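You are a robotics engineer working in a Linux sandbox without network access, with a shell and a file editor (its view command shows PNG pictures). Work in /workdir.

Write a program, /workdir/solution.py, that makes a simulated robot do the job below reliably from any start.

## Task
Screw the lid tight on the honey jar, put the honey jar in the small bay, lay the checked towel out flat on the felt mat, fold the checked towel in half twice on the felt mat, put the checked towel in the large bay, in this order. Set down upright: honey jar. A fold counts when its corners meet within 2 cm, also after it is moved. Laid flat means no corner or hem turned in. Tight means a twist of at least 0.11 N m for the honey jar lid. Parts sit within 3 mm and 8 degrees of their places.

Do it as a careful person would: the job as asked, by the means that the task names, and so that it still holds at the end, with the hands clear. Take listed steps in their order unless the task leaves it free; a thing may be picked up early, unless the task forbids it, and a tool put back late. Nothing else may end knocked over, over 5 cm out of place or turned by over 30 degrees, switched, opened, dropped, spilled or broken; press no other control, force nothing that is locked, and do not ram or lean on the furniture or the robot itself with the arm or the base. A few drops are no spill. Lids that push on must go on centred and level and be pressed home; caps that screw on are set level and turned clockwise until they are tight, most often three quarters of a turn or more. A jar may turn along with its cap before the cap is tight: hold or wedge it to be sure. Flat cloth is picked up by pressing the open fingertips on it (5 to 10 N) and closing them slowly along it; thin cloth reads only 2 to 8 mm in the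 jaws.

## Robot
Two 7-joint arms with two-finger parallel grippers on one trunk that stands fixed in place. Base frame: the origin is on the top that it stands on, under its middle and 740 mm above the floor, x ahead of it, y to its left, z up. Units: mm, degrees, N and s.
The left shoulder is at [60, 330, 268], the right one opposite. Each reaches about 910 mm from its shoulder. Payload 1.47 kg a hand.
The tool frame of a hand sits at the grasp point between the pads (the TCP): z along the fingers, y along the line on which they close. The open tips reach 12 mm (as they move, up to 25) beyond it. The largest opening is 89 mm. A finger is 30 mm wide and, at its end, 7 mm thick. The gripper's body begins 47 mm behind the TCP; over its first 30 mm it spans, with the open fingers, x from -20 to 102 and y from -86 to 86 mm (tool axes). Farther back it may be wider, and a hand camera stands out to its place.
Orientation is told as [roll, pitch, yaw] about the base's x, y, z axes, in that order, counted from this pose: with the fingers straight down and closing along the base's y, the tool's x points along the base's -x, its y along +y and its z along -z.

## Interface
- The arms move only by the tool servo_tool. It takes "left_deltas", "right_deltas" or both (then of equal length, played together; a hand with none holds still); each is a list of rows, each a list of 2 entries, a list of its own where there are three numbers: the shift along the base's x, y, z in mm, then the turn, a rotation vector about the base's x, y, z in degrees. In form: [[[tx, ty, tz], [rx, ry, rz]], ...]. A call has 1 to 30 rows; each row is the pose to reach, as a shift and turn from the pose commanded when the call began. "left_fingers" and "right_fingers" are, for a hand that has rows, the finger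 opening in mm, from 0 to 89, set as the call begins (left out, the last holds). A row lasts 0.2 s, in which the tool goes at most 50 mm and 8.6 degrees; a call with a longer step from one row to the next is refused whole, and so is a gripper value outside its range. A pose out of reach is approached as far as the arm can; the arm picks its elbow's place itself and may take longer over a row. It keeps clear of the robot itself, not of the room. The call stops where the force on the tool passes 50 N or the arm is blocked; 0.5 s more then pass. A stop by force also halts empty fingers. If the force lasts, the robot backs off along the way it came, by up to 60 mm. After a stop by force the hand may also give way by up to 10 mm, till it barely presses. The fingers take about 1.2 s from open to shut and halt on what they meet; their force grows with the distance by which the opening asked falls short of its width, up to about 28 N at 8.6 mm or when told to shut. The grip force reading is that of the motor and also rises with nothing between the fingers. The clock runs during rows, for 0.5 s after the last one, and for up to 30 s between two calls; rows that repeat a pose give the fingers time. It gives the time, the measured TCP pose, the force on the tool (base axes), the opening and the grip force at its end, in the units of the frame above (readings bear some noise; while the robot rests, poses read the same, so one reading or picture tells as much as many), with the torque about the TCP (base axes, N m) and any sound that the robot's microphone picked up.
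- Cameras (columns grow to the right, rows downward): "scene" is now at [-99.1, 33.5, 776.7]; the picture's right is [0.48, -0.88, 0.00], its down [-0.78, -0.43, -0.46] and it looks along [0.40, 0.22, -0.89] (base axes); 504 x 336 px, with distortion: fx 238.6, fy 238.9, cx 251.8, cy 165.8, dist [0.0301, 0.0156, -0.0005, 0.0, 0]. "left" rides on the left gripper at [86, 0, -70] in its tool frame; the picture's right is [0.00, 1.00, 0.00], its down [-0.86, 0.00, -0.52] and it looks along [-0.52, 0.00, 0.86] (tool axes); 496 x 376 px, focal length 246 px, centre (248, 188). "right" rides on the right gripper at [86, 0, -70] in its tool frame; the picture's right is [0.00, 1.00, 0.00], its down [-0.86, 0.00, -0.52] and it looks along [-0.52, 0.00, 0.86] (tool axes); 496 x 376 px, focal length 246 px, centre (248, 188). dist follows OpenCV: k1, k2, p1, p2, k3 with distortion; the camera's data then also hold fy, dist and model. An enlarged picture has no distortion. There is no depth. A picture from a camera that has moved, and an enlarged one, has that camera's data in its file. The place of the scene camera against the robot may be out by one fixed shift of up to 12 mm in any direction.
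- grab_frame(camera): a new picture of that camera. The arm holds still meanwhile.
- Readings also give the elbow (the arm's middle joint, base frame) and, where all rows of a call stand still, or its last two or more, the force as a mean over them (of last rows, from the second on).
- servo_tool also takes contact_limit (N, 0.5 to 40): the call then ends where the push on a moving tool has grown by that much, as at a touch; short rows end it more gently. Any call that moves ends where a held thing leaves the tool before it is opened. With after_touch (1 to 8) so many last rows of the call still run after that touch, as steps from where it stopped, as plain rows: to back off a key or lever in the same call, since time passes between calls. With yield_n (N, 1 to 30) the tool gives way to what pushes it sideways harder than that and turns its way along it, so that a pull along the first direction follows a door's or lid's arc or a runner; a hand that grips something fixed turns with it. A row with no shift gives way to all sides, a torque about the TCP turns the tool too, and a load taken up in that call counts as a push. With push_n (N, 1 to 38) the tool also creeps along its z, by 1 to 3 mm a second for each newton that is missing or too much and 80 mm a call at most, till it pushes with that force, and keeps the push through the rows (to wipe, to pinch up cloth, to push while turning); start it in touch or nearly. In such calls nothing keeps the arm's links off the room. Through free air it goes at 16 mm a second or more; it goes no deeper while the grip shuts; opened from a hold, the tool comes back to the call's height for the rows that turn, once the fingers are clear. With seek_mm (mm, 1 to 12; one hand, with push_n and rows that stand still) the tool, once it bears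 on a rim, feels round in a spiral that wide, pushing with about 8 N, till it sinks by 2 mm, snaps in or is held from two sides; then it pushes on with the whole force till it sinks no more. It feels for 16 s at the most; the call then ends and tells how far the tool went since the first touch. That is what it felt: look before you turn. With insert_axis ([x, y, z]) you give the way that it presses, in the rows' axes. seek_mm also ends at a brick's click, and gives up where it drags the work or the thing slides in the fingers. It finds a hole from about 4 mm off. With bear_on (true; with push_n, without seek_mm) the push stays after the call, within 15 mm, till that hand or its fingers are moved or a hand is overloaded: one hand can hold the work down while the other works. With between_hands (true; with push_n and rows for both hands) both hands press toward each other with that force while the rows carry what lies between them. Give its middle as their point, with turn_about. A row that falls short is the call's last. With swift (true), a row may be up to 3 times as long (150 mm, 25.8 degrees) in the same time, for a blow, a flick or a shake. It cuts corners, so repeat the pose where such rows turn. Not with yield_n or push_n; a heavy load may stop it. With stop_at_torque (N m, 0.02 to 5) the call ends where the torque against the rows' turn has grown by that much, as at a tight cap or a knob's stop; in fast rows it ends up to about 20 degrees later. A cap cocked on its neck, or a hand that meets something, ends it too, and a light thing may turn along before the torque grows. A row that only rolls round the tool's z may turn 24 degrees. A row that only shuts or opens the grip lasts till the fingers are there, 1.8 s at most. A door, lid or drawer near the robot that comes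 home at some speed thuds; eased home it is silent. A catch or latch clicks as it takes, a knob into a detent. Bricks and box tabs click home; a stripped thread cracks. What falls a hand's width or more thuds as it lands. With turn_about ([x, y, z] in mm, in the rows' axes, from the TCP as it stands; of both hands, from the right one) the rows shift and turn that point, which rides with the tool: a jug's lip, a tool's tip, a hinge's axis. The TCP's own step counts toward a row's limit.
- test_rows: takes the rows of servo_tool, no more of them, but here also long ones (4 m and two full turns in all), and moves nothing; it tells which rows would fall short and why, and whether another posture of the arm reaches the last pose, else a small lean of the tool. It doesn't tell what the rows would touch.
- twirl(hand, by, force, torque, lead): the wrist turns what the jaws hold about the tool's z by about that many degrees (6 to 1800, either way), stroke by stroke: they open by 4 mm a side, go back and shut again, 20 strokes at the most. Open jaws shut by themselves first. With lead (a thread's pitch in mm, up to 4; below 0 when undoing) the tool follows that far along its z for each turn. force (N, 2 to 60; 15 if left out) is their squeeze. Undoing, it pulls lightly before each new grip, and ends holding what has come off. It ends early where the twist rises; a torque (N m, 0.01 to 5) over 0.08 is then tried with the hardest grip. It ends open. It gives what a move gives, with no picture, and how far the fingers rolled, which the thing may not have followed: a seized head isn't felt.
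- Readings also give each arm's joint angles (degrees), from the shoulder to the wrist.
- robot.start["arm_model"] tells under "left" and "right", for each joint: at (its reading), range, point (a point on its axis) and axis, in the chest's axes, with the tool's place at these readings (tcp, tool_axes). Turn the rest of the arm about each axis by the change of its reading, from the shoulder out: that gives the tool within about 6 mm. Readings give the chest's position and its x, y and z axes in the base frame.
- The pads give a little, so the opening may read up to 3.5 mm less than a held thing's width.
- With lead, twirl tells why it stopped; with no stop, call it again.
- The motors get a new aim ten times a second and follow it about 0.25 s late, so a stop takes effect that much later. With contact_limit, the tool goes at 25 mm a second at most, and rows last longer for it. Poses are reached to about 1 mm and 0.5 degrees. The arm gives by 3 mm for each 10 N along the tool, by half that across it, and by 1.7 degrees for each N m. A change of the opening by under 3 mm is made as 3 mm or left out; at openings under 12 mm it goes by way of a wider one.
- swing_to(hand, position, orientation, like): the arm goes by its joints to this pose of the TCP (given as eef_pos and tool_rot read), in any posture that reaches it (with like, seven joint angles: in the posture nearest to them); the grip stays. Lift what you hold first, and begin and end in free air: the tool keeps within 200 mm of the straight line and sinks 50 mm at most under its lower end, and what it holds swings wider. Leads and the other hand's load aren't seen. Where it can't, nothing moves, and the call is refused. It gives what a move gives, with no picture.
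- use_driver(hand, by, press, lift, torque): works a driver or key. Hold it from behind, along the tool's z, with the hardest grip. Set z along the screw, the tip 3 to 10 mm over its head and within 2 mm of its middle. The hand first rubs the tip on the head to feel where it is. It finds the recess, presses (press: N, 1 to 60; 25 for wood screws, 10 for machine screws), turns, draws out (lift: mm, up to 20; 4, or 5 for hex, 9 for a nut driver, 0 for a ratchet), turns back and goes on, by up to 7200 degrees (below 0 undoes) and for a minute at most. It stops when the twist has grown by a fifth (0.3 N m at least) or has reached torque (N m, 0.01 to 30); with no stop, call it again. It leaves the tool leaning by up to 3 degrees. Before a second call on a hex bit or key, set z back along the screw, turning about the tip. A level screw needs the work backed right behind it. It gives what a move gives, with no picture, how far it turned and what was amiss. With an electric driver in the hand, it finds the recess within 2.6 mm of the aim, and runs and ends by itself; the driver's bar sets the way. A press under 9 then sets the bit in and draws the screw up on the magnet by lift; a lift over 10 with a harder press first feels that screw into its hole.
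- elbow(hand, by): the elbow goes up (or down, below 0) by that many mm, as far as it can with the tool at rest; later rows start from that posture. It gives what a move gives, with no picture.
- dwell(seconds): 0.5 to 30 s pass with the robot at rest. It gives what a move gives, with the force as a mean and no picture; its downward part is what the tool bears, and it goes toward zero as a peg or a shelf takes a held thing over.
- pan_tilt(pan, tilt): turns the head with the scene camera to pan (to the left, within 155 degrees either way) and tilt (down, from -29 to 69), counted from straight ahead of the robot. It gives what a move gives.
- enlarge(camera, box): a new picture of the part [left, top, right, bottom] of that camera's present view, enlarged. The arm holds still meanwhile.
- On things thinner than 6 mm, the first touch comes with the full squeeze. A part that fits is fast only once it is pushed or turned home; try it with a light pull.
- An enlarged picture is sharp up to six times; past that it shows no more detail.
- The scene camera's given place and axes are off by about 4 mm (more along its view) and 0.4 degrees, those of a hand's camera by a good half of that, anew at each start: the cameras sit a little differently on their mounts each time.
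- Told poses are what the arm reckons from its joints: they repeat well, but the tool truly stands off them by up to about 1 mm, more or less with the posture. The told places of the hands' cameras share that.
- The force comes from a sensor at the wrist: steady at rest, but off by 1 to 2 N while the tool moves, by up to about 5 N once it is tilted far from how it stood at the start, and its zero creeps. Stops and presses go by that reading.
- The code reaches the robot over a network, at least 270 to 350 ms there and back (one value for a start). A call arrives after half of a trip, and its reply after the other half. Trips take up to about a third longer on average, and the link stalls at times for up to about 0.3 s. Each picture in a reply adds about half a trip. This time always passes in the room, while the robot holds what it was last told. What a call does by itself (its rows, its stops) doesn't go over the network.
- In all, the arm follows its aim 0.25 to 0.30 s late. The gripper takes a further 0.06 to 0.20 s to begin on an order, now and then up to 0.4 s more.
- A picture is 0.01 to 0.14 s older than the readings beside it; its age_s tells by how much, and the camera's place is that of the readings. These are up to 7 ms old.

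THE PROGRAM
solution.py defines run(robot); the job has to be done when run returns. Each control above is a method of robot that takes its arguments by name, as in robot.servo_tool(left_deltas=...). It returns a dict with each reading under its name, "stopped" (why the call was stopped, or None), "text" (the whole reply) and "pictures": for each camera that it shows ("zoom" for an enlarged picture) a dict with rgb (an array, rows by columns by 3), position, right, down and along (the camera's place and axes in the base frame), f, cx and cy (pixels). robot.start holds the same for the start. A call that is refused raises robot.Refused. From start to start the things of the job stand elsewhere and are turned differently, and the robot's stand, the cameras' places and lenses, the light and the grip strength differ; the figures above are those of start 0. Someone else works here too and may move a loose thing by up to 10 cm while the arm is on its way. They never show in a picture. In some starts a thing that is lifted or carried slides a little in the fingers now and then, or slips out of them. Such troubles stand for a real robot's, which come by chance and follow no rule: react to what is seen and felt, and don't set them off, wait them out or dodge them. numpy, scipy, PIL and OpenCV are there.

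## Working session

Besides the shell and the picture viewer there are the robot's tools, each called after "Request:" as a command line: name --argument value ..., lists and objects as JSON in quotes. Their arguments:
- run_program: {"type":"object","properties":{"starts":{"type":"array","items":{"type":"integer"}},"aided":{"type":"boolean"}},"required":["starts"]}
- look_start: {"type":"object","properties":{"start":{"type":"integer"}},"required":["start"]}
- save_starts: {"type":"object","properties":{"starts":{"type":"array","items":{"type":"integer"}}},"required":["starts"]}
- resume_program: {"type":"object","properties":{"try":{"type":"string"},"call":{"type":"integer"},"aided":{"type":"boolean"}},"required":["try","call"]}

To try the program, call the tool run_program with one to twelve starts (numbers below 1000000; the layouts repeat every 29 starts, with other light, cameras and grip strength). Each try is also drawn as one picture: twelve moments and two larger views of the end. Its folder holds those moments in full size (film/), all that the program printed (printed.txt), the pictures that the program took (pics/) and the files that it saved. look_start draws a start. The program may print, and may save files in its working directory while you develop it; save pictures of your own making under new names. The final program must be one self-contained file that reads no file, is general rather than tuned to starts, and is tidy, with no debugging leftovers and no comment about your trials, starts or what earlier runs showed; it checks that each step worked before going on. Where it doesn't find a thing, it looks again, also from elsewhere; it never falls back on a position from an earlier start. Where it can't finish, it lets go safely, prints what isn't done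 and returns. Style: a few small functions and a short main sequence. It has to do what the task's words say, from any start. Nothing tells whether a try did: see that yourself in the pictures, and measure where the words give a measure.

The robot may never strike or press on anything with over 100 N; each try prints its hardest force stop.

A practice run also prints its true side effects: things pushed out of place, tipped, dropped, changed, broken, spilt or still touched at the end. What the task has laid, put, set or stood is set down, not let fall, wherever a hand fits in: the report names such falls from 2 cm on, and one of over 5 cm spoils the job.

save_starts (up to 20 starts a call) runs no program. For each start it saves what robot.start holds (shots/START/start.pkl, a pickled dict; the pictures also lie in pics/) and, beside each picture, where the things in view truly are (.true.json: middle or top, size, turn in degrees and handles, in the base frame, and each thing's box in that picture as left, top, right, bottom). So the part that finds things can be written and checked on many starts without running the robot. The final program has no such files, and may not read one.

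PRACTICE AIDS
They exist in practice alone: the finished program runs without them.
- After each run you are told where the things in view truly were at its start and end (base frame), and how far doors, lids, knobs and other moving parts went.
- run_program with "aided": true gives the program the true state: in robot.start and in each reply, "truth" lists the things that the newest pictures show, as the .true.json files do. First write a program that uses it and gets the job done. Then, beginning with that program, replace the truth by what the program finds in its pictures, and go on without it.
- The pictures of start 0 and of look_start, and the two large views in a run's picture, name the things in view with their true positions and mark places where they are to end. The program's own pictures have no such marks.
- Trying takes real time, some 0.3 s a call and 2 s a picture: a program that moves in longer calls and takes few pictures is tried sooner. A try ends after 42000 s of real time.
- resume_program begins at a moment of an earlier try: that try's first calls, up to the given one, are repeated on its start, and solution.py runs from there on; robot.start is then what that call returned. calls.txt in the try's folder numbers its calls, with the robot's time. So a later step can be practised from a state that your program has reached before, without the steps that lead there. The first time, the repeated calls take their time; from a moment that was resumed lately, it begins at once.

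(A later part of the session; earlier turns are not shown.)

Request:
run_program --starts '[31,33,38,39,44,50,41,29,54,48,49,51]' --aided true

```text
start 31: the program ran to its end; ended at 476 s after 232 calls; force stops 0; side effects: gift towel is still touched; picture: runs/067_start31/film.png
truly, at the start (base frame, mm): honey jar middle [203.0, -225.0, 31.0], turned -80.0 degrees; honey jar lid middle [373.0, -234.0, 6.0], turned 128.0 degrees; small bay top [427.0, 535.0, 6.0], turned 90.0 degrees; checked towel middle [244.0, 157.0, 24.0], its own corners [[109.0, 134.0, 12.0], [196.0, 207.0, 4.0], [356.0, 174.0, 4.0], [263.0, 82.0, 14.0]], 27% lying open; felt mat top [265.0, 110.0, 3.0], turned 90.0 degrees; gift tray middle [275.0, 535.0, 20.0], turned -90.0 degrees
truly, at the end (base frame, mm): honey jar middle [179.0, -215.0, 31.0], turned -75.0 degrees; honey jar lid middle [375.0, -253.0, 6.0], turned 142.0 degrees; small bay top [427.0, 535.0, 6.0], turned 90.0 degrees; checked towel middle [300.0, 68.0, 4.0], its own corners [[462.0, -161.0, 4.0], [452.0, 285.0, 13.0], [135.0, 293.0, 4.0], [133.0, -157.0, 4.0]], 100% lying open; felt mat top [265.0, 110.0, 3.0], turned 90.0 degrees; gift tray middle [275.0, 535.0, 20.0], turned -90.0 degrees
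TROUBLE late

start 33: the program ran to its end; ended at 372 s after 178 calls; force stops 0; side effects: none; picture: runs/067_start33/film.png
truly, at the start (base frame, mm): honey jar middle [177.0, -198.0, 31.0], turned 28.0 degrees; honey jar lid middle [354.0, -243.0, 6.0], turned 29.0 degrees; small bay top [477.0, 585.0, 6.0], turned 90.0 degrees; checked towel middle [368.0, 128.0, 25.0], its own corners [[231.0, 103.0, 11.0], [325.0, 172.0, 4.0], [457.0, 140.0, 4.0], [394.0, 41.0, 4.0]], 25% lying open; felt mat top [315.0, 160.0, 3.0], turned 90.0 degrees; large bay top [280.0, 585.0, 6.0], turned 90.0 degrees
truly, at the end (base frame, mm): honey jar middle [177.0, -198.0, 31.0], turned 28.0 degrees; honey jar lid middle [357.0, -252.0, 6.0], turned 31.0 degrees; small bay top [477.0, 585.0, 6.0], turned 90.0 degrees; checked towel middle [294.0, 585.0, 9.0], its own corners [[207.0, 669.0, 12.0], [170.0, 663.0, 7.0], [185.0, 674.0, 7.0], [208.0, 663.0, 17.0]], 28% lying open; felt mat top [315.0, 160.0, 3.0], turned 90.0 degrees; large bay top [280.0, 585.0, 6.0], turned 90.0 degrees; gift tray middle [325.0, 585.0, 20.0], turned -90.0 degrees
DONE

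start 38: the program ran to its end; ended at 424 s after 196 calls; force stops 0; side effects: gift towel is still touched; picture: runs/067_start38/film.png
truly, at the start (base frame, mm): honey jar middle [185.0, -224.0, 31.0], turned 149.0 degrees; honey jar lid middle [430.0, -226.0, 6.0], turned -54.0 degrees; small bay top [477.0, 585.0, 6.0], turned 90.0 degrees; checked towel middle [293.0, 192.0, 25.0], its own corners [[167.0, 142.0, 12.0], [238.0, 237.0, 4.0], [385.0, 206.0, 4.0], [381.0, 105.0, 4.0]], 25% lying open; felt mat top [315.0, 160.0, 3.0], turned 90.0 degrees; large bay top [280.0, 585.0, 6.0], turned 90.0 degrees; gift tray middle [325.0, 585.0, 20.0], turned -90.0 degrees
truly, at the end (base frame, mm): honey jar middle [185.0, -224.0, 31.0], turned 149.0 degrees; honey jar lid middle [430.0, -226.0, 6.0], turned -54.0 degrees; small bay top [477.0, 585.0, 6.0], turned 90.0 degrees; checked towel middle [384.0, -9.0, 222.0], its own corners [[456.0, -24.0, 132.0], [451.0, -35.0, 96.0], [455.0, -47.0, 104.0], [455.0, -7.0, 133.0]], 5% lying open; felt mat top [315.0, 160.0, 3.0], turned 90.0 degrees; large bay top [280.0, 585.0, 6.0], turned 90.0 degrees
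TROUBLE late

start 39: the program ran to its end; ended at 380 s after 187 calls; force stops 0; side effects: none; picture: runs/067_start39/film.png
truly, at the start (base frame, mm): honey jar middle [233.0, -311.0, 31.0], turned -116.0 degrees; honey jar lid middle [242.0, -209.0, 6.0], turned -127.0 degrees; small bay top [427.0, 535.0, 6.0], turned 90.0 degrees; checked towel middle [229.0, 156.0, 27.0], its own corners [[117.0, 96.0, 7.0], [178.0, 189.0, 4.0], [331.0, 215.0, 4.0], [274.0, 43.0, 16.0]], 26% lying open; felt mat top [265.0, 110.0, 3.0], turned 90.0 degrees
truly, at the end (base frame, mm): honey jar middle [233.0, -311.0, 31.0], turned -116.0 degrees; honey jar lid middle [242.0, -210.0, 6.0], turned -129.0 degrees; small bay top [427.0, 535.0, 6.0], turned 90.0 degrees; checked towel middle [237.0, 532.0, 9.0], its own corners [[100.0, 610.0, 8.0], [163.0, 613.0, 12.0], [166.0, 612.0, 16.0], [113.0, 618.0, 7.0]], 29% lying open; felt mat top [265.0, 110.0, 3.0], turned 90.0 degrees; large bay top [230.0, 535.0, 6.0], turned 90.0 degrees; gift tray middle [275.0, 535.0, 20.0], turned -90.0 degrees
DONE

start 44: the program ran to its end; ended at 421 s after 204 calls; force stops 0; side effects: gift towel is still touched; picture: runs/067_start44/film.png
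truly, at the start (base frame, mm): honey jar middle [161.0, -212.0, 31.0], turned -149.0 degrees; honey jar lid middle [347.0, -220.0, 6.0], turned -170.0 degrees; small bay top [477.0, 585.0, 6.0], turned 90.0 degrees; checked towel middle [333.0, 252.0, 25.0], its own corners [[266.0, 152.0, 4.0], [282.0, 270.0, 4.0], [417.0, 322.0, 4.0], [446.0, 172.0, 4.0]], 27% lying open; felt mat top [315.0, 160.0, 3.0], turned 90.0 degrees; large bay top [280.0, 585.0, 6.0], turned 90.0 degrees; gift tray middle [325.0, 585.0, 20.0], turned -90.0 degrees
truly, at the end (base frame, mm): honey jar middle [161.0, -212.0, 31.0], turned -149.0 degrees; honey jar lid middle [348.0, -218.0, 6.0], turned -175.0 degrees; small bay top [477.0, 585.0, 6.0], turned 90.0 degrees; checked towel middle [400.0, 27.0, 9.0], its own corners [[436.0, -86.0, 6.0], [446.0, -32.0, 29.0], [456.0, -11.0, 16.0], [436.0, -86.0, 4.0]], 23% lying open; felt mat top [315.0, 160.0, 3.0], turned 90.0 degrees; gift tray middle [325.0, 585.0, 20.0], turned -90.0 degrees
TROUBLE late

start 50: the program ran to its end; ended at 444 s after 220 calls; force stops 0; side effects: gift towel is still touched; picture: runs/067_start50/film.png
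truly, at the start (base frame, mm): honey jar middle [207.0, -347.0, 31.0], turned 99.0 degrees; honey jar lid middle [275.0, -238.0, 6.0], turned 87.0 degrees; small bay top [377.0, 535.0, 6.0], turned 90.0 degrees; checked towel middle [206.0, 152.0, 23.0], its own corners [[110.0, 50.0, 4.0], [155.0, 179.0, 4.0], [289.0, 199.0, 4.0], [347.0, 95.0, 4.0]], 27% lying open; felt mat top [215.0, 110.0, 3.0], turned 90.0 degrees; gift tray middle [225.0, 535.0, 20.0], turned -90.0 degrees
truly, at the end (base frame, mm): honey jar middle [207.0, -347.0, 31.0], turned 99.0 degrees; honey jar lid middle [275.0, -238.0, 6.0], turned 87.0 degrees; small bay top [377.0, 535.0, 6.0], turned 90.0 degrees; checked towel middle [286.0, -9.0, 17.0], its own corners [[322.0, -106.0, 51.0], [341.0, -89.0, 4.0], [343.0, -99.0, 4.0], [336.0, -115.0, 33.0]], 18% lying open; felt mat top [215.0, 110.0, 3.0], turned 90.0 degrees; gift tray middle [225.0, 535.0, 20.0], turned -90.0 degrees
TROUBLE late

start 41: the program ran to its end; ended at 482 s after 240 calls; force stops 0; side effects: gift towel is still touched; picture: runs/067_start41/film.png
truly, at the start (base frame, mm): honey jar middle [387.0, -280.0, 31.0], turned -117.0 degrees; honey jar lid middle [132.0, -240.0, 6.0], turned -91.0 degrees; small bay top [427.0, 535.0, 6.0], turned 90.0 degrees; checked towel middle [300.0, 174.0, 24.0], its own corners [[185.0, 93.0, 4.0], [249.0, 198.0, 4.0], [415.0, 220.0, 8.0], [334.0, 136.0, 56.0]], 25% lying open; felt mat top [265.0, 110.0, 3.0], turned 90.0 degrees; large bay top [230.0, 535.0, 6.0], turned 90.0 degrees
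truly, at the end (base frame, mm): honey jar middle [387.0, -280.0, 31.0], turned -117.0 degrees; honey jar lid middle [132.0, -240.0, 6.0], turned -91.0 degrees; small bay top [427.0, 535.0, 6.0], turned 90.0 degrees; checked towel middle [309.0, 68.0, 6.0], its own corners [[443.0, -162.0, 4.0], [435.0, 286.0, 14.0], [153.0, 298.0, 8.0], [153.0, -157.0, 4.0]], 93% lying open; felt mat top [265.0, 110.0, 3.0], turned 90.0 degrees; gift tray middle [275.0, 535.0, 20.0], turned -90.0 degrees
TROUBLE late

start 29: the program ran to its end; ended at 363 s after 171 calls; force stops 0; side effects: none; picture: runs/067_start29/film.png
truly, at the start (base frame, mm): honey jar middle [308.0, -256.0, 31.0], turned 144.0 degrees; honey jar lid middle [220.0, -149.0, 6.0], turned -164.0 degrees; small bay top [427.0, 635.0, 6.0], turned 90.0 degrees; checked towel middle [311.0, 246.0, 26.0], its own corners [[180.0, 213.0, 10.0], [265.0, 282.0, 4.0], [422.0, 248.0, 7.0], [371.0, 202.0, 22.0]], 28% lying open; felt mat top [265.0, 210.0, 3.0], turned 90.0 degrees; gift tray middle [275.0, 635.0, 20.0], turned -90.0 degrees
truly, at the end (base frame, mm): honey jar middle [308.0, -256.0, 31.0], turned 144.0 degrees; honey jar lid middle [220.0, -146.0, 6.0], turned -161.0 degrees; small bay top [427.0, 635.0, 6.0], turned 90.0 degrees; checked towel middle [247.0, 637.0, 12.0], its own corners [[124.0, 708.0, 7.0], [164.0, 714.0, 8.0], [169.0, 716.0, 7.0], [108.0, 697.0, 10.0]], 26% lying open; felt mat top [265.0, 210.0, 3.0], turned 90.0 degrees; large bay top [230.0, 635.0, 6.0], turned 90.0 degrees; gift tray middle [275.0, 635.0, 20.0], turned -90.0 degrees
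DONE

start 54: the program ran to its end; ended at 376 s after 176 calls; force stops 0; side effects: none; picture: runs/067_start54/film.png
truly, at the start (base frame, mm): honey jar middle [333.0, -352.0, 31.0], turned -42.0 degrees; honey jar lid middle [227.0, -238.0, 6.0], turned 91.0 degrees; small bay top [427.0, 535.0, 6.0], turned 90.0 degrees; checked towel middle [286.0, 170.0, 24.0], its own corners [[180.0, 77.0, 9.0], [230.0, 193.0, 4.0], [362.0, 233.0, 4.0], [427.0, 144.0, 4.0]], 25% lying open; felt mat top [265.0, 110.0, 3.0], turned 90.0 degrees; gift tray middle [275.0, 535.0, 20.0], turned -90.0 degrees
truly, at the end (base frame, mm): honey jar middle [333.0, -352.0, 31.0], turned -42.0 degrees; honey jar lid middle [227.0, -238.0, 6.0], turned 91.0 degrees; small bay top [427.0, 535.0, 6.0], turned 90.0 degrees; checked towel middle [242.0, 533.0, 10.0], its own corners [[106.0, 599.0, 7.0], [164.0, 624.0, 11.0], [162.0, 622.0, 11.0], [136.0, 628.0, 7.0]], 29% lying open; felt mat top [265.0, 110.0, 3.0], turned 90.0 degrees; large bay top [230.0, 535.0, 6.0], turned 90.0 degrees; gift tray middle [275.0, 535.0, 20.0], turned -90.0 degrees
DONE

start 48: the program ran to its end; ended at 377 s after 179 calls; force stops 0; side effects: none; picture: runs/067_start48/film.png
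truly, at the start (base frame, mm): honey jar middle [324.0, -243.0, 31.0], turned 60.0 degrees; honey jar lid middle [142.0, -227.0, 6.0], turned 50.0 degrees; small bay top [477.0, 585.0, 6.0], turned 90.0 degrees; checked towel middle [305.0, 153.0, 26.0], its own corners [[180.0, 112.0, 5.0], [275.0, 180.0, 4.0], [417.0, 189.0, 4.0], [367.0, 44.0, 4.0]], 26% lying open; felt mat top [315.0, 160.0, 3.0], turned 90.0 degrees; large bay top [280.0, 585.0, 6.0], turned 90.0 degrees; gift tray middle [325.0, 585.0, 20.0], turned -90.0 degrees
truly, at the end (base frame, mm): honey jar middle [324.0, -243.0, 31.0], turned 60.0 degrees; honey jar lid middle [142.0, -227.0, 6.0], turned 50.0 degrees; small bay top [477.0, 585.0, 6.0], turned 90.0 degrees; checked towel middle [298.0, 578.0, 10.0], its own corners [[221.0, 663.0, 10.0], [161.0, 652.0, 7.0], [184.0, 668.0, 7.0], [222.0, 660.0, 14.0]], 28% lying open; felt mat top [315.0, 160.0, 3.0], turned 90.0 degrees; large bay top [280.0, 585.0, 6.0], turned 90.0 degrees; gift tray middle [325.0, 585.0, 20.0], turned -90.0 degrees
DONE

start 49: the program ran to its end; ended at 398 s after 192 calls; force stops 1, the hardest at 60 N; side effects: none; picture: runs/067_start49/film.png
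truly, at the start (base frame, mm): honey jar middle [362.0, -256.0, 31.0], turned -84.0 degrees; honey jar lid middle [268.0, -283.0, 6.0], turned -29.0 degrees; small bay top [477.0, 535.0, 6.0], turned 90.0 degrees; checked towel middle [276.0, 119.0, 26.0], its own corners [[146.0, 82.0, 4.0], [232.0, 179.0, 4.0], [394.0, 146.0, 4.0], [351.0, 1.0, 4.0]], 27% lying open; felt mat top [315.0, 110.0, 3.0], turned 90.0 degrees; large bay top [280.0, 535.0, 6.0], turned 90.0 degrees
truly, at the end (base frame, mm): honey jar middle [362.0, -256.0, 31.0], turned -84.0 degrees; honey jar lid middle [268.0, -283.0, 6.0], turned -29.0 degrees; small bay top [477.0, 535.0, 6.0], turned 90.0 degrees; checked towel middle [288.0, 524.0, 10.0], its own corners [[164.0, 583.0, 7.0], [199.0, 607.0, 12.0], [198.0, 608.0, 9.0], [152.0, 586.0, 10.0]], 29% lying open; felt mat top [315.0, 110.0, 3.0], turned 90.0 degrees; large bay top [280.0, 535.0, 6.0], turned 90.0 degrees; gift tray middle [325.0, 535.0, 20.0], turned -90.0 degrees
DONE

start 51: the program ran to its end; ended at 347 s after 160 calls; force stops 0; side effects: none; picture: runs/067_start51/film.png
truly, at the start (base frame, mm): honey jar middle [299.0, -147.0, 31.0], turned -149.0 degrees; honey jar lid middle [187.0, -107.0, 6.0], turned 35.0 degrees; small bay top [477.0, 685.0, 6.0], turned 90.0 degrees; checked towel middle [308.0, 206.0, 26.0], its own corners [[177.0, 171.0, 6.0], [269.0, 247.0, 4.0], [426.0, 249.0, 6.0], [408.0, 105.0, 4.0]], 25% lying open; large bay top [280.0, 685.0, 6.0], turned 90.0 degrees; gift tray middle [325.0, 685.0, 20.0], turned -90.0 degrees
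truly, at the end (base frame, mm): honey jar middle [299.0, -147.0, 31.0], turned -149.0 degrees; honey jar lid middle [187.0, -107.0, 6.0], turned 35.0 degrees; small bay top [477.0, 685.0, 6.0], turned 90.0 degrees; checked towel middle [299.0, 682.0, 12.0], its own corners [[171.0, 743.0, 8.0], [213.0, 764.0, 9.0], [201.0, 756.0, 11.0], [209.0, 780.0, 7.0]], 28% lying open; felt mat top [315.0, 260.0, 3.0], turned 90.0 degrees; large bay top [280.0, 685.0, 6.0], turned 90.0 degrees; gift tray middle [325.0, 685.0, 20.0], turned -90.0 degrees
DONE
```

```bash
cd /workdir; N=75 python3 tmp/f3.py 067 33 39 29 | grep -v 'take_plea\|press<\|draw\|travel' | cut -c1-210
```

```text
== 29 {'slack': 60, 'spare': 11, 'flip': 122, 'gap': 20, 'pace': 8, 'raise': 46, 'openings': [40, 48, 56]}
#107 carry<dra [[548,362,3],[549,364,1],[381,-60,7],[382,-62,6]] 23 {l:(3.1,[408,404,32]),r:(2.8,[252,-1,33])}
#113 clamp_cor [[548,361,8],[548,362,8],[381,-60,7],[382,-62,6]] 14 {l:(2.5,[547,364,8])} corners [549.3 362.2] 2.5 [ 2.5  0.  24.5]
#118 nip<pinch [[547,362,8],[547,363,8],[380,-52,7],[380,-55,6]] 26 {r:(3.1,[417,401,33])}
#119 rise<nip [[547,362,8],[547,363,7],[380,-52,7],[380,-55,6]] 31 {r:(2.8,[417,400,39])} pleat 2.8 [ 4.3 -2.2 -0.1]
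#120 carry_end [[431,66,143],[432,68,146],[381,-52,7],[380,-55,6]] 147 {l:(2.5,[430,68,147]),r:(2.8,[304,108,152])}
#121 fold_acro [[431,66,143],[432,68,145],[381,-52,7],[380,-55,6]] 147 {} corner [384.7 -64.9] [379.3 -54.7]
#122 carry_end [[392,-17,37],[392,-15,39],[380,-54,7],[380,-56,6]] 42 {l:(2.5,[390,-15,40]),r:(2.8,[262,18,44])}
#123 slip_off< [[394,-17,38],[395,-16,40],[380,-53,8],[380,-56,6]] 43 {r:(22.0,[264,18,44])}
#128 fold_acro [[384,-36,34],[383,-39,39],[384,-48,7],[380,-55,7]] 51 {l:(2.5,[380,-39,38])}
#129 fold_acro [[384,-36,34],[383,-39,38],[384,-48,7],[380,-55,7]] 51 {}
#130 slip_off< [[386,-36,34],[385,-35,44],[384,-49,7],[380,-55,7]] 49 {l:(19.5,[380,-39,38])}
#131 slip_off< [[386,-34,36],[392,-21,48],[384,-49,7],[380,-55,7]] 49 {l:(19.5,[423,-55,37])}
#137 look<sear [[386,-34,36],[392,-21,48],[384,-49,7],[380,-55,7]] 49 {} packet on the mat [335.5  45.5] [174.  221.1] 0.8551939716492769
#139 look<see_ [[386,-34,36],[392,-21,48],[384,-49,7],[380,-55,7]] 49 {} side [array([292.7, 174.6]), array([453.2, 114.6])]
#146 nip<pinch [[380,-27,40],[390,-12,49],[380,-48,7],[378,-54,7]] 49 {r:(4.7,[305,158,33])}
#148 clamp_pac [[379,-25,39],[390,-8,49],[381,-45,7],[379,-51,7]] 89 {r:(4.3,[299,147,88])}
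#149 clamp_pac [[380,-26,39],[390,-10,49],[381,-45,7],[379,-51,7]] 89 {l:(70.1,[394,159,57])}
#150 clamp_pac [[379,-26,39],[390,-10,49],[381,-45,7],[379,-51,7]] 89 {}
#151 clamp_pac [[378,-22,42],[395,3,45],[381,-45,7],[380,-51,7]] 89 {l:(70.1,[372,100,50])}
#152 clamp_pac [[378,-19,43],[397,8,41],[381,-45,7],[379,-51,7]] 53 {r:(4.3,[304,157,48])}
#153 slip_off< [[378,-18,43],[397,8,42],[381,-45,7],[379,-51,7]] 53 {r:(21.7,[304,157,48])}
#154 slip_off< [[378,-18,43],[397,8,41],[381,-45,7],[379,-51,7]] 53 {r:(21.7,[277,167,118])}
#158 clamp_pac [[378,-15,44],[398,12,37],[381,-45,7],[379,-51,7]] 71 {l:(6.8,[373,101,50])}
#159 clamp_pac [[378,-15,44],[398,12,37],[381,-45,7],[379,-51,7]] 71 {} clamp 6.8
#160 carry<cla [[380,-14,89],[383,-24,99],[400,-7,150],[397,-6,148]] 343 {l:(6.5,[338,7,316])}
#161 lay_in_ba [[23,705,76],[37,706,83],[34,716,136],[32,711,133]] 328 {l:(3.7,[46,651,300])}
#162 lay_in_ba [[27,706,76],[39,708,84],[38,716,136],[36,712,133]] 328 {}
#163 lay_in_ba [[63,700,75],[75,698,83],[47,716,135],[45,711,133]] 328 {}
#164 lay_in_ba [[108,697,10],[124,708,7],[169,716,7],[163,714,8]] 73 {l:(3.7,[300,651,45])}
#167 slip_off< [[108,697,10],[124,708,7],[169,716,7],[164,714,8]] 42 {l:(21.7,[300,651,119])}
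#171 look<see_ [[108,697,10],[124,708,7],[169,716,7],[164,714,8]] 42 {} packet in the large bay [229.8 635.7] [268.  163.9] 0.884028059521428 DONE
== 33 {'slack': 60, 'spare': 11, 'flip': 112, 'gap': 14, 'pace': 8, 'raise': 60, 'openings': [32, 44, 56]}
#114 carry<dra [[599,334,-2],[599,339,-3],[436,-88,5],[436,-84,4]] 24 {l:(2.9,[458,378,32]),r:(2.9,[302,-27,33])}
#115 release<f [[599,334,-2],[599,339,-4],[436,-88,5],[436,-84,4]] 19 {l:(23.7,[458,378,31]),r:(23.7,[302,-27,33])}
#120 clamp_cor [[600,333,7],[600,337,7],[436,-88,5],[436,-84,4]] 16 {l:(2.9,[597,339,8])} corners [599.3 336.8] 2.9 [ 2.7  0.  24.5]
#125 nip<pinch [[599,334,7],[599,338,7],[436,-85,6],[435,-83,4]] 22 {r:(12.0,[466,375,33])}
#126 rise<nip [[600,334,7],[599,338,7],[436,-85,6],[436,-83,4]] 28 {r:(11.5,[465,374,40])} pleat 11.5 [ 2.1 -1.6  0.2]
#127 carry_end [[485,40,142],[485,43,146],[436,-85,6],[436,-83,4]] 147 {l:(2.4,[481,43,146]),r:(11.5,[353,82,152])}
#128 fold_acro [[485,40,142],[485,42,146],[436,-85,6],[436,-83,4]] 147 {} corner [435.2 -90.8] [433.6 -88.2]
#129 carry_end [[449,-52,37],[449,-49,41],[436,-86,5],[436,-83,4]] 42 {l:(2.4,[445,-48,41]),r:(11.5,[316,-15,45])}
#130 slip_off< [[450,-51,37],[450,-49,42],[436,-86,6],[436,-83,4]] 43 {r:(21.6,[316,-14,45])}
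#132 fold_acro [[450,-51,37],[450,-48,42],[436,-86,6],[436,-83,4]] 43 {r:(21.6,[300,-330,170])}
#135 fold_acro [[443,-69,36],[440,-72,42],[438,-84,6],[436,-82,4]] 47 {l:(2.4,[436,-70,41])}
#136 fold_acro [[442,-69,36],[440,-71,42],[438,-84,6],[436,-82,4]] 47 {}
#137 slip_off< [[438,-69,41],[436,-69,49],[438,-84,6],[436,-82,4]] 49 {l:(13.6,[436,-70,40])}
#138 slip_off< [[449,-35,37],[457,-26,37],[438,-84,6],[436,-82,4]] 39 {l:(13.6,[478,-86,40])}
#144 look<sear [[449,-35,37],[457,-26,37],[438,-84,6],[436,-82,4]] 39 {} packet on the mat [394.7  27.4] [174.5 213.4] 0.9096663826659156
#146 look<see_ [[449,-35,37],[457,-26,37],[438,-84,6],[436,-82,4]] 39 {} side [array([352. , 150.4]), array([506.5,  90.4])]
#153 nip<pinch [[445,-38,35],[454,-30,35],[437,-84,6],[435,-82,4]] 37 {r:(4.5,[363,140,34])}
#154 rise<nip [[445,-38,35],[454,-31,35],[437,-84,6],[435,-82,4]] 37 {r:(3.5,[364,137,43])}
#155 clamp_pac [[445,-30,34],[453,-22,35],[439,-78,6],[437,-76,4]] 91 {r:(3.5,[359,122,103])}
#156 clamp_pac [[445,-30,34],[453,-22,35],[439,-77,6],[437,-76,4]] 91 {l:(69.6,[452,136,57])}
#158 clamp_pac [[445,-29,34],[454,-21,34],[439,-77,6],[437,-75,4]] 91 {l:(69.6,[430,80,50])}
#159 clamp_pac [[445,-30,34],[454,-22,34],[439,-77,6],[437,-75,4]] 52 {r:(3.5,[363,138,48])}
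#160 slip_off< [[445,-30,34],[454,-21,34],[439,-77,6],[437,-75,4]] 54 {r:(21.6,[364,137,48])}
#166 clamp_pac [[445,-30,34],[454,-21,34],[439,-77,6],[437,-75,4]] 67 {} clamp 3.5
#167 carry<cla [[443,-49,98],[451,-49,109],[456,-21,135],[453,-13,138]] 344 {l:(3.5,[393,-13,315])}
#168 lay_in_ba [[106,661,83],[104,669,93],[79,663,120],[73,657,123]] 328 {l:(3.5,[96,600,300])}
#169 lay_in_ba [[101,661,83],[99,670,93],[73,662,120],[67,655,124]] 329 {}
#170 lay_in_ba [[101,661,83],[100,670,93],[73,662,120],[67,655,124]] 329 {}
#171 lay_in_ba [[170,663,7],[185,674,7],[208,668,11],[207,663,17]] 74 {l:(4.0,[352,600,45])}
#173 slip_off< [[170,663,7],[185,674,7],[207,669,11],[207,663,17]] 66 {l:(22.1,[351,600,44])}
#174 slip_off< [[170,663,7],[185,674,7],[207,669,12],[208,663,17]] 26 {l:(22.1,[351,601,120])}
#178 look<see_ [[170,663,7],[185,674,7],[207,669,12],[208,663,17]] 26 {} packet in the large bay [287.1 583.2] [249.3 164.3] 0.933688397501293 DONE
== 39 {'slack': 60, 'spare': 11, 'flip': 122, 'gap': 14, 'pace': 25, 'raise': 46, 'openings': [32, 44, 56]}
#123 carry<dra [[546,299,2],[544,300,-6],[385,-125,8],[382,-125,4]] 24 {l:(3.2,[408,345,34]),r:(2.6,[251,-62,34])}
#124 release<f [[545,299,3],[543,300,-6],[385,-125,7],[382,-125,4]] 18 {l:(24.0,[408,345,34]),r:(23.7,[252,-62,34])}
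#129 clamp_cor [[546,298,6],[546,299,5],[385,-125,7],[382,-125,4]] 11 {l:(2.6,[547,305,8])} corners [549.4 303.3] 2.6 [ 2.9  0.  24.5]
#134 nip<pinch [[546,299,6],[545,299,5],[385,-122,7],[382,-122,4]] 22 {r:(5.8,[419,345,32])}
#135 rise<nip [[545,299,6],[544,300,5],[385,-122,7],[382,-122,4]] 29 {r:(5.8,[417,343,40])} pleat 5.8 [ 4.4 -2.3 -0.7]
#136 carry_end [[430,5,139],[430,7,141],[385,-122,7],[382,-122,4]] 144 {l:(2.6,[430,9,147]),r:(5.8,[302,46,153])}
#137 fold_acro [[430,5,139],[430,7,141],[385,-122,7],[382,-122,4]] 143 {} corner [ 384.  -125.6] [ 381.7 -123.2]
#138 carry_end [[392,-88,34],[392,-86,36],[385,-123,7],[382,-122,4]] 38 {l:(2.6,[392,-84,41]),r:(5.8,[263,-51,44])}
#139 slip_off< [[394,-87,34],[394,-85,36],[385,-123,7],[382,-122,4]] 38 {r:(21.8,[264,-51,45])}
#144 fold_acro [[386,-102,31],[384,-105,35],[385,-120,14],[382,-122,4]] 37 {l:(2.6,[382,-107,37])}
#146 slip_off< [[390,-103,32],[384,-102,38],[386,-122,8],[382,-122,4]] 42 {l:(13.4,[383,-107,37])}
#147 slip_off< [[389,-96,53],[393,-74,53],[385,-122,7],[382,-122,4]] 53 {l:(13.4,[425,-124,38])}
#148 fold_acro [[389,-96,53],[392,-74,53],[385,-122,7],[382,-122,4]] 53 {}
#153 look<sear [[389,-96,53],[392,-74,53],[385,-122,7],[382,-122,4]] 53 {} packet on the mat [341.1 -13.4] [173.9 219. ] 0.9109708088336489
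#155 look<see_ [[389,-96,53],[392,-74,53],[385,-122,7],[382,-122,4]] 53 {} side [array([301.4, 115.6]), array([455.9,  51.1])]
#162 nip<pinch [[382,-91,54],[389,-69,52],[381,-118,7],[378,-118,4]] 54 {r:(3.5,[311,103,33])}
#164 clamp_pac [[383,-86,54],[390,-63,52],[384,-110,7],[381,-110,4]] 81 {r:(3.5,[308,91,91])}
#165 clamp_pac [[383,-87,54],[391,-63,51],[384,-109,7],[381,-110,4]] 81 {l:(70.1,[400,97,57])}
#166 clamp_pac [[383,-86,54],[391,-63,51],[384,-109,7],[381,-110,4]] 81 {}
#168 clamp_pac [[383,-84,54],[388,-63,53],[384,-110,7],[381,-110,4]] 54 {r:(3.5,[311,102,49])}
#174 clamp_pac [[383,-84,54],[387,-63,53],[384,-110,7],[381,-110,4]] 74 {l:(3.5,[378,40,50])}
#175 clamp_pac [[383,-84,54],[387,-63,53],[384,-110,7],[381,-110,4]] 74 {} clamp 3.5
#176 carry<cla [[392,-73,81],[392,-80,92],[399,-66,145],[403,-61,149]] 342 {l:(3.5,[339,-52,315])}
#177 lay_in_ba [[51,607,66],[60,611,77],[43,608,129],[36,611,134]] 327 {l:(3.5,[46,549,300])}
#178 lay_in_ba [[46,608,66],[55,611,77],[38,609,130],[31,611,134]] 327 {}
#180 lay_in_ba [[100,610,8],[113,618,7],[163,613,12],[164,613,16]] 72 {l:(3.5,[299,549,45])}
#183 slip_off< [[100,610,8],[113,618,7],[163,613,12],[166,612,16]] 25 {l:(21.8,[299,549,119])}
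#187 look<see_ [[100,610,8],[113,618,7],[163,613,12],[166,612,16]] 25 {} packet in the large bay [223.2 531. ] [263.1 166.2] 0.9376063820364052 DONE
```

```bash
cd /workdir && N=75 python3 tmp/f3.py 067 54 48 49 51 44 50 38 | grep '==\|corners\|pleat \|corner \|packet\|clamp \|stopped\|fold_and\|slip_off<.*l:' | cut -c1-200; grep -B6 -A6 '60 N' runs/067_start49/log.txt | cut -c1-220 | head -30
```

```text
== 38 {'slack': 60, 'spare': 5, 'flip': 122, 'gap': 14, 'pace': 8, 'raise': 60, 'openings': [32, 44, 56]}
#149 clamp_cor [[601,334,8],[600,338,8],[435,-89,5],[437,-86,4]] 15 {l:(2.3,[598,338,8])} corners [599.3 336.7] 2.3 [ 1.7  0.  24.5]
#155 rise<nip [[600,335,7],[599,339,8],[435,-86,5],[436,-85,4]] 27 {r:(11.5,[465,374,39])} pleat 11.5 [ 4.1 -1.1 -0.8]
#157 fold_acro [[484,36,144],[482,39,148],[435,-86,5],[436,-85,4]] 148 {} corner [436.  -89.6] [433.1 -89.4]
#166 slip_off< [[435,-79,36],[434,-78,45],[435,-87,5],[436,-85,4]] 48 {l:(13.7,[434,-79,38])}
#167 slip_off< [[443,-36,41],[451,-15,29],[435,-87,5],[436,-85,4]] 41 {l:(13.7,[476,-95,38])}
#173 look<sear [[443,-36,41],[450,-15,30],[435,-87,5],[436,-85,4]] 41 {} packet on the mat [395.6  25.6] [175.1 218.2] 0.9177745200351687
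#195 clamp_pac [[441,-23,36],[449,-6,22],[436,-81,5],[437,-80,4]] 67 {} clamp 4.0
== 44 {'slack': 60, 'spare': 5, 'flip': 112, 'gap': 20, 'pace': 25, 'raise': 46, 'openings': [32, 44, 56]}
#172 clamp_cor [[598,336,8],[598,337,7],[436,-88,6],[436,-86,4]] 15 {l:(2.4,[598,340,8])} corners [598.8 337.1] 2.4 [ 1.7  0.  24.5]
#178 rise<nip [[598,337,8],[597,338,7],[436,-85,6],[436,-86,4]] 27 {r:(11.6,[464,374,39])} pleat 11.6 [ 2.9 -1.4 -0.5]
#180 fold_acro [[480,35,144],[480,37,146],[436,-85,6],[436,-86,4]] 148 {} corner [435.1 -90.3] [435.3 -84.9]
#189 slip_off< [[440,-69,46],[435,-70,51],[436,-86,6],[436,-86,4]] 51 {l:(19.6,[437,-74,41])}
#190 slip_off< [[446,-32,29],[456,-11,16],[436,-86,6],[436,-86,4]] 37 {l:(19.6,[479,-89,40])}
#196 look<sear [[446,-32,29],[456,-11,16],[436,-86,6],[436,-86,4]] 36 {} packet on the mat [398.2  30.9] [175.2 213. ] 0.9216594668474736
== 48 {'slack': 60, 'spare': 11, 'flip': 112, 'gap': 14, 'pace': 25, 'raise': 60, 'openings': [40, 48, 56]}
#121 clamp_cor [[599,333,8],[599,336,8],[433,-89,7],[434,-86,4]] 11 {l:(2.2,[597,340,8])} corners [598.2 336.9] 2.2 [ 1.9  0.  24.5]
#127 rise<nip [[598,335,8],[598,337,8],[432,-83,7],[433,-83,4]] 30 {r:(3.3,[465,372,39])} pleat 3.3 [ 5.8 -2.1 -0.6]
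#129 fold_acro [[482,39,142],[482,41,146],[432,-83,7],[433,-83,4]] 147 {} corner [434.4 -89.8] [431.2 -87.9]
#138 slip_off< [[442,-69,36],[438,-74,42],[433,-83,7],[433,-83,4]] 42 {l:(13.7,[434,-71,40])}
#139 slip_off< [[442,-72,34],[436,-78,40],[433,-83,7],[433,-83,4]] 41 {l:(13.7,[476,-87,40])}
#145 look<sear [[442,-72,34],[436,-78,40],[433,-83,7],[433,-83,4]] 41 {} packet on the mat [391.   28.5] [175.1 207.5] 0.9325019627516474
#167 clamp_pac [[430,-61,37],[421,-67,42],[435,-67,7],[435,-67,4]] 80 {} clamp 3.7
#175 slip_off< [[161,652,7],[184,668,7],[221,663,10],[222,660,14]] 34 {l:(21.5,[351,599,120])}
#179 look<see_ [[161,652,7],[184,668,7],[221,663,10],[222,660,14]] 34 {} packet in the large bay [289. 575.] [258.5 169.5] 0.917997654860214 DONE
== 49 {'slack': 60, 'spare': 5, 'flip': 122, 'gap': 14, 'pace': 25, 'raise': 60, 'openings': [40, 48, 56]}
#134 clamp_cor [[600,299,8],[599,302,8],[435,-124,6],[435,-122,4]] 16 {l:(2.7,[598,305,9])} corners [599.6 303.1] 2.7 [ 2.   0.  24.5]
#140 rise<nip [[599,299,7],[598,303,7],[435,-122,6],[435,-121,4]] 32 {r:(9.2,[466,341,38])} pleat 9.2 [ 4.  -1.6 -0.1]
#142 fold_acro [[482,2,140],[480,5,144],[435,-122,6],[435,-121,4]] 149 {} corner [ 435.8 -122.6] [ 433.6 -122. ]
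#151 slip_off< [[439,-109,33],[430,-110,38],[437,-120,6],[437,-120,4]] 43 {l:(13.5,[433,-113,38])}
#152 slip_off< [[443,-99,39],[429,-102,53],[437,-120,6],[437,-120,4]] 53 {l:(13.5,[475,-128,37])}
#158 look<sear [[443,-99,39],[429,-102,53],[437,-120,6],[437,-120,4]] 53 {} packet on the mat [394.5  -9. ] [176.6 214.2] 0.9347370854188327
#180 clamp_pac [[449,-69,25],[453,-39,13],[437,-118,6],[437,-118,4]] 65 {} clamp 3.5
#187 slip_off< [[152,585,10],[164,583,7],[198,608,9],[198,607,12]] 60 {l:(21.6,[350,550,44])}
#188 slip_off< [[152,586,10],[164,583,7],[198,608,9],[199,607,12]] 27 {l:(21.6,[350,550,120])}
#192 look<see_ [[152,586,10],[164,583,7],[198,608,9],[199,607,12]] 27 {} packet in the large bay [279.1 521.2] [251.8 176.3] 0.9041585984016572 DONE
== 50 {'slack': 60, 'spare': 11, 'flip': 112, 'gap': 20, 'pace': 25, 'raise': 60, 'openings': [32, 44, 56]}
#181 clamp_cor [[490,324,11],[506,306,8],[339,-105,4],[337,-115,4]] 22 {l:(2.3,[500,303,8])} corners [500.9 300.6] 2.3 [ 1.2  0.  24.5]
#187 rise<nip [[488,325,12],[504,307,8],[339,-104,4],[339,-112,5]] 42 {r:(3.2,[372,341,38])} pleat 3.2 [ 6.6 -2.3 -0.3]
#189 fold_acro [[369,32,159],[389,20,148],[339,-104,4],[339,-112,5]] 159 {} corner [ 341.8 -110. ] [ 337.  -113.6]
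#198 slip_off< [[327,-92,59],[349,-95,39],[339,-104,4],[339,-112,6]] 59 {l:(20.0,[340,-95,40])}
#199 slip_off< [[333,-108,50],[349,-109,38],[339,-104,4],[344,-113,5]] 50 {l:(20.4,[382,-112,40])}
#205 look<sear [[333,-109,49],[349,-110,37],[339,-104,4],[344,-113,5]] 50 {} packet on the mat [292.9 -23.4] [176.1 219.2] 0.8853154262309494
== 51 {'slack': 60, 'spare': 11, 'flip': 122, 'gap': 14, 'pace': 25, 'raise': 46, 'openings': [40, 48, 56]}
#102 clamp_cor [[599,335,8],[598,336,7],[435,-88,6],[434,-90,1]] 13 {l:(2.3,[597,340,8])} corners [598.7 337.3] 2.3 [ 2.2  0.  24.5]
#108 rise<nip [[598,336,8],[597,337,7],[434,-84,6],[433,-86,1]] 29 {r:(4.9,[465,373,38])} pleat 4.9 [ 4.9 -1.8 -0.1]
#110 fold_acro [[483,39,142],[482,41,144],[434,-84,6],[433,-86,1]] 144 {} corner [434.8 -91. ] [431.7 -82.3]
#119 slip_off< [[437,-72,41],[432,-70,47],[434,-85,7],[432,-87,1]] 49 {l:(13.6,[433,-68,37])}
#120 slip_off< [[430,-107,1],[441,-98,5],[434,-85,2],[432,-87,1]] 25 {l:(13.6,[474,-84,37])}
#126 look<sear [[430,-107,1],[441,-98,5],[434,-85,2],[432,-87,1]] 25 {} packet on the mat [390.2  17.6] [185.1 252.5] 0.8731598997126729
#148 clamp_pac [[419,-95,1],[431,-88,5],[425,-75,2],[424,-76,1]] 69 {} clamp 3.2
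#155 slip_off< [[171,743,8],[209,780,7],[213,763,9],[201,756,11]] 69 {l:(22.3,[349,700,45])}
#156 slip_off< [[171,743,8],[209,780,7],[213,764,9],[201,756,11]] 44 {l:(22.3,[349,699,119])}
#160 look<see_ [[171,743,8],[209,780,7],[213,764,9],[201,756,11]] 44 {} packet in the large bay [290.8 678.7] [251.4 176.2] 0.883457525161553 DONE
== 54 {'slack': 60, 'spare': 5, 'flip': 112, 'gap': 14, 'pace': 8, 'raise': 46, 'openings': [40, 48, 56]}
#118 clamp_cor [[545,301,7],[546,303,6],[384,-124,6],[383,-122,4]] 10 {l:(2.4,[546,307,8])} corners [546.5 304.9] 2.4 [ 0.7  0.  24.5]
#124 rise<nip [[544,302,7],[544,304,6],[382,-114,5],[381,-114,4]] 30 {r:(2.9,[416,345,37])} pleat 2.9 [ 5.9 -2.4 -0.5]
#126 fold_acro [[429,5,141],[430,6,144],[382,-114,5],[381,-114,4]] 146 {} corner [ 383.9 -121.7] [ 377.3 -113.2]
#135 slip_off< [[386,-98,36],[382,-97,43],[383,-114,6],[381,-114,4]] 44 {l:(13.7,[379,-102,40])}
#136 slip_off< [[380,-98,50],[402,-67,36],[383,-114,6],[381,-114,4]] 50 {l:(13.7,[421,-118,40])}
#142 look<sear [[380,-98,50],[401,-67,37],[383,-114,6],[381,-114,4]] 50 {} packet on the mat [339.7  -5.1] [179.1 226.2] 0.8989921305508595
#164 clamp_pac [[377,-81,50],[404,-60,16],[385,-104,6],[383,-103,4]] 68 {} clamp 3.1
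#171 slip_off< [[106,599,7],[136,628,7],[163,624,11],[160,622,11]] 68 {l:(22.3,[301,550,45])}
#172 slip_off< [[106,599,7],[136,628,7],[164,624,11],[162,622,11]] 30 {l:(22.3,[301,550,120])}
#176 look<see_ [[106,599,7],[136,628,7],[164,624,11],[162,622,11]] 30 {} packet in the large bay [232.2 531.4] [262. 172.] 0.9011199946861249 DONE
      l [171.2  73.1  29. ] [ 0  0 50] F[-0.8  0.1  0.6] T[0.02, -0.06, -0.01] w=43.5/0.0 el[ 67 326 566] j7=-60
#12 t=25.8 r=86 servo_tool press<pinch push_n=7 left_fingers=44
      l [171.2  72.6  28.2] [ 0  0 50] F[1.6 3.4 9. ] T[0.02, -0.02, 0.0] w=44.0/0.7 el[ 67 325 566] j7=-60
      * checked towel [[146, 81, 3], [232, 179, 4], [394, 146, 4], [351, 1, 4]] open=0.27 top=83
#13 t=29.1 r=118 servo_tool nip<pinch push_n=7 left_fingers=0
      l [170.7  73.1  29.4] [ 0  0 50] F[-1.1  2.5  9.6] T[-0.02, 0.01, -0.01] w=3.2/4.2 el[ 67 327 566] j7=-60
      ! stopped in row 1 (left hand): the force on the tool passed its limit at 60 N (the readings are from after the stop); the commanded pose is now the measured one
      * checked towel [[155, 75, 3], [232, 179, 4], [394, 146, 4], [351, 1, 4]] open=0.27 top=82
#14 t=30.1 r=130 servo_tool rise<nip 
      l [170.7  73.   42.7] [ 0  0 50] F[ 0.  -0.1 -0.3] T[0.02, 0.01, -0.01] w=3.2/5.0 el[ 61 345 565] j7=-60
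      * checked towel [[156, 70, 6], [232, 179, 4], [394, 146, 4], [351, 1, 4]] open=0.27 top=81
#15 t=35.6 r=190 servo_tool carry<take_tail 
      l [ 314.2 -140.   587.2] [ 20  20 167] F[-0.3 -0.5 -0.5] T[0.07, -0.05, 0.02] w=3.2/4.3 el[ 95 267 557] j7=45
```

```bash
cd /workdir && for s in 31 41 38 44 50 39 49; do echo "== $s"; awk '/^#/{n=$1;t=$2} /^>>>/{print n,t,$0}' runs/067_start$s/log.txt | sed '/brink/,$d' | grep -v VARIANT | sed 's/array//g; s/>>> //; s/np.float64//g' | tr -s ' ' | cut -c1-150; done
```

```text
== 31
#48 t=121.1 span 470.54784795802317
#66 t=159.9 span 423.9535591543351
#70 t=167.4 trails [(228.0), (225.0), (213.0)]
#80 t=185.4 near {'left': ([307.8, 306.1]), 'right': ([ 277.9, -156.5])} [(16.949143270113673), (3.2384309888889193)]
#96 t=218.3 span 441.5902991153788
#100 t=225.6 trails [(220.0), (218.0), (214.0)]
#110 t=241.6 near {'left': ([302.6, 309.7]), 'right': ([ 275.8, -147.1])} [(0.448620967805773), (0.34662317695076605)]
#129 t=274.2 flat 1.038 [ 5.7 12. 5.5 3.8] [13.3 2.9 0.6 0.9]
#145 t=313.9 span 441.53401908899224
#149 t=322.3 trails [(223.0), (222.0), (218.0)]
#159 t=338.9 near {'left': ([290.9, 308.8]), 'right': ([ 277.9, -152.5])} [(0.22841761506802002), (1.2973547890818509)]
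#178 t=370.6 flat 1.039 [ 8.4 16.2 5.1 4. ] [13. 3.9 1.9 4.6]
#194 t=410.6 span 441.5779617715243
#198 t=418.5 trails [(224.0), (222.0), (218.0)]
#208 t=434.0 near {'left': ([292.5, 307.5]), 'right': ([ 276.7, -152.2])} [(0.9882616056298138), (0.4088840787769054)]
#227 t=465.2 flat 1.044 [11.4 15.9 4.7 5.8] [15.3 0.8 3. 2.3]
#232 t=475.9 TROUBLE late
== 41
#48 t=112.4 span 469.3427748070669
#66 t=150.1 span 440.65361469188014
#70 t=158.2 trails [(219.0), (219.0), (220.0)]
#80 t=174.7 near {'left': ([267.1, 291.6]), 'right': ([ 268.3, -166.7])} [(16.960550956603054), (3.940941500317028)]
#96 t=208.3 span 440.6222280926333
#100 t=215.5 trails [(210.0), (208.0), (206.0)]
#110 t=230.9 near {'left': ([291.3, 309.6]), 'right': ([ 277.4, -147.9])} [(0.6494234800361725), (0.7096429952383033)]
#129 t=264.9 flat 1.043 [10.7 12.7 6.3 7. ] [13.8 3.3 3. 0.2]
#145 t=301.7 span 439.8217886746208
#149 t=309.2 trails [(214.0), (213.0), (210.0)]
#159 t=326.2 near {'left': ([287.8, 310.8]), 'right': ([ 273.3, -150. ])} [(0.5206087577727408), (2.81193767823656)]
#178 t=356.6 flat 1.041 [10.4 14. 6.6 3.1] [12.9 1.4 3.1 1.7]
#194 t=395.3 span 440.0094926713134
#198 t=402.7 trails [(213.0), (213.0), (210.0)]
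#208 t=417.8 near {'left': ([286.6, 309.9]), 'right': ([ 275.2, -150.2])} [(0.5969713569500616), (1.630782226022067)]
#227 t=449.3 flat 1.043 [ 8.6 15. 5.4 4.4] [15. 1.5 2.3 1.5]
#240 t=481.4 TROUBLE late
== 38
#25 t=68.9 span 442.4351275313548
#42 t=113.0 span 468.89953300575064
#60 t=151.1 span 430.93417419261465
#64 t=160.4 trails [(224.0), (218.0), (203.0)]
#74 t=178.0 near {'left': ([380. , 376.4]), 'right': ([ 326.6, -100.5])} [(24.61258128423254), (3.217983738291513)]
#90 t=212.1 span 439.73376155707535
#94 t=220.2 trails [(222.0), (223.0), (224.0)]
#104 t=236.1 near {'left': ([328.4, 353.3]), 'right': ([ 329.1, -105.5])} [(0.7113241680568682), (1.4459915580909606)]
#123 t=267.1 flat 1.044 [ 7.1 15.4 10.3 7.9] [2.7 6. 4. 0.8]
== 44
#25 t=65.8 span 404.98191661871806
#42 t=107.4 span 468.1939328064596
#83 t=181.1 span 437.2869907320407
#87 t=189.8 trails [(233.0), (232.0), (232.0)]
#97 t=207.2 near {'left': ([329.4, 346.9]), 'right': ([ 334.7, -113.5])} [(9.152797808080681), (4.031313427071554)]
#113 t=241.5 span 437.3400488196158
#117 t=250.3 trails [(229.0), (232.0), (234.0)]
#127 t=266.7 near {'left': ([327.6, 352.5]), 'right': ([ 334.3, -108.3])} [(2.5037508756097844), (0.7968083798346866)]
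#146 t=297.5 flat 1.037 [ 6.4 14.7 4.5 6.2] [7.6 3.4 3.3 3.2]
== 50
#25 t=63.0 span 469.77659327177304
#43 t=101.3 span 423.11740544804996
#47 t=108.8 trails [(209.0), (217.0), (225.0)]
#57 t=124.7 near {'left': ([222.9, 258.9]), 'right': ([ 244.5, -152.5])} [(8.035729349797352), (0.14639049421948147)]
#73 t=154.8 span 420.53374124842185
#77 t=162.9 trails [(217.0), (226.0), (230.0)]
#87 t=179.4 near {'left': ([223. , 298.7]), 'right': ([ 233.3, -159.5])} [(1.3086492277300283), (3.2030869554618957)]
#106 t=209.9 flat 1.043 [ 4. 10.8 7.1 14.6] [ 5.6 3.2 2.8 11.2]
#122 t=248.7 span 439.19518568959285
#126 t=256.0 trails [(217.0), (228.0), (229.0)]
#136 t=271.9 near {'left': ([228.1, 298.7]), 'right': ([ 226.5, -163.4])} [(1.4211633297004251), (2.0332714827872675)]
#155 t=304.7 flat 1.04 [ 2. 11. 9.2 9.8] [3.2 2.2 1.1 9.9]
== 39
#52 t=113.7 span 470.0028815984112
#70 t=150.3 span 440.56191517413896
#74 t=157.8 trails [(222.0), (213.0), (203.0)]
#84 t=173.6 near {'left': ([320.4, 312.6]), 'right': ([ 275.2, -140.3])} [(0.26848976113115336), (1.9754406258280703)]
#103 t=205.7 flat 1.042 [ 4.9 14.7 6.3 9.1] [5. 3. 3.5 1.6]
== 49
#25 t=63.5 span 470.2445603505661
#43 t=101.3 span 369.9970751544398
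#47 t=110.0 trails [(232.0), (220.0), (192.0)]
#59 t=128.6 near {'left': ([401.8, 255.6]), 'right': ([ 325. , -126.4])} [(5.593859976039917), (3.3448367245668855)]
#75 t=164.3 span 436.909244308398
#79 t=172.4 trails [(232.0), (235.0), (237.0)]
#89 t=188.2 near {'left': ([329. , 299.3]), 'right': ([ 330.2, -157.9])} [(0.7023432158701811), (1.6725609373037296)]
#108 t=220.2 flat 1.046 [ 0.8 7.9 10.3 14.5] [1.6 0.7 5.7 4.1]
```

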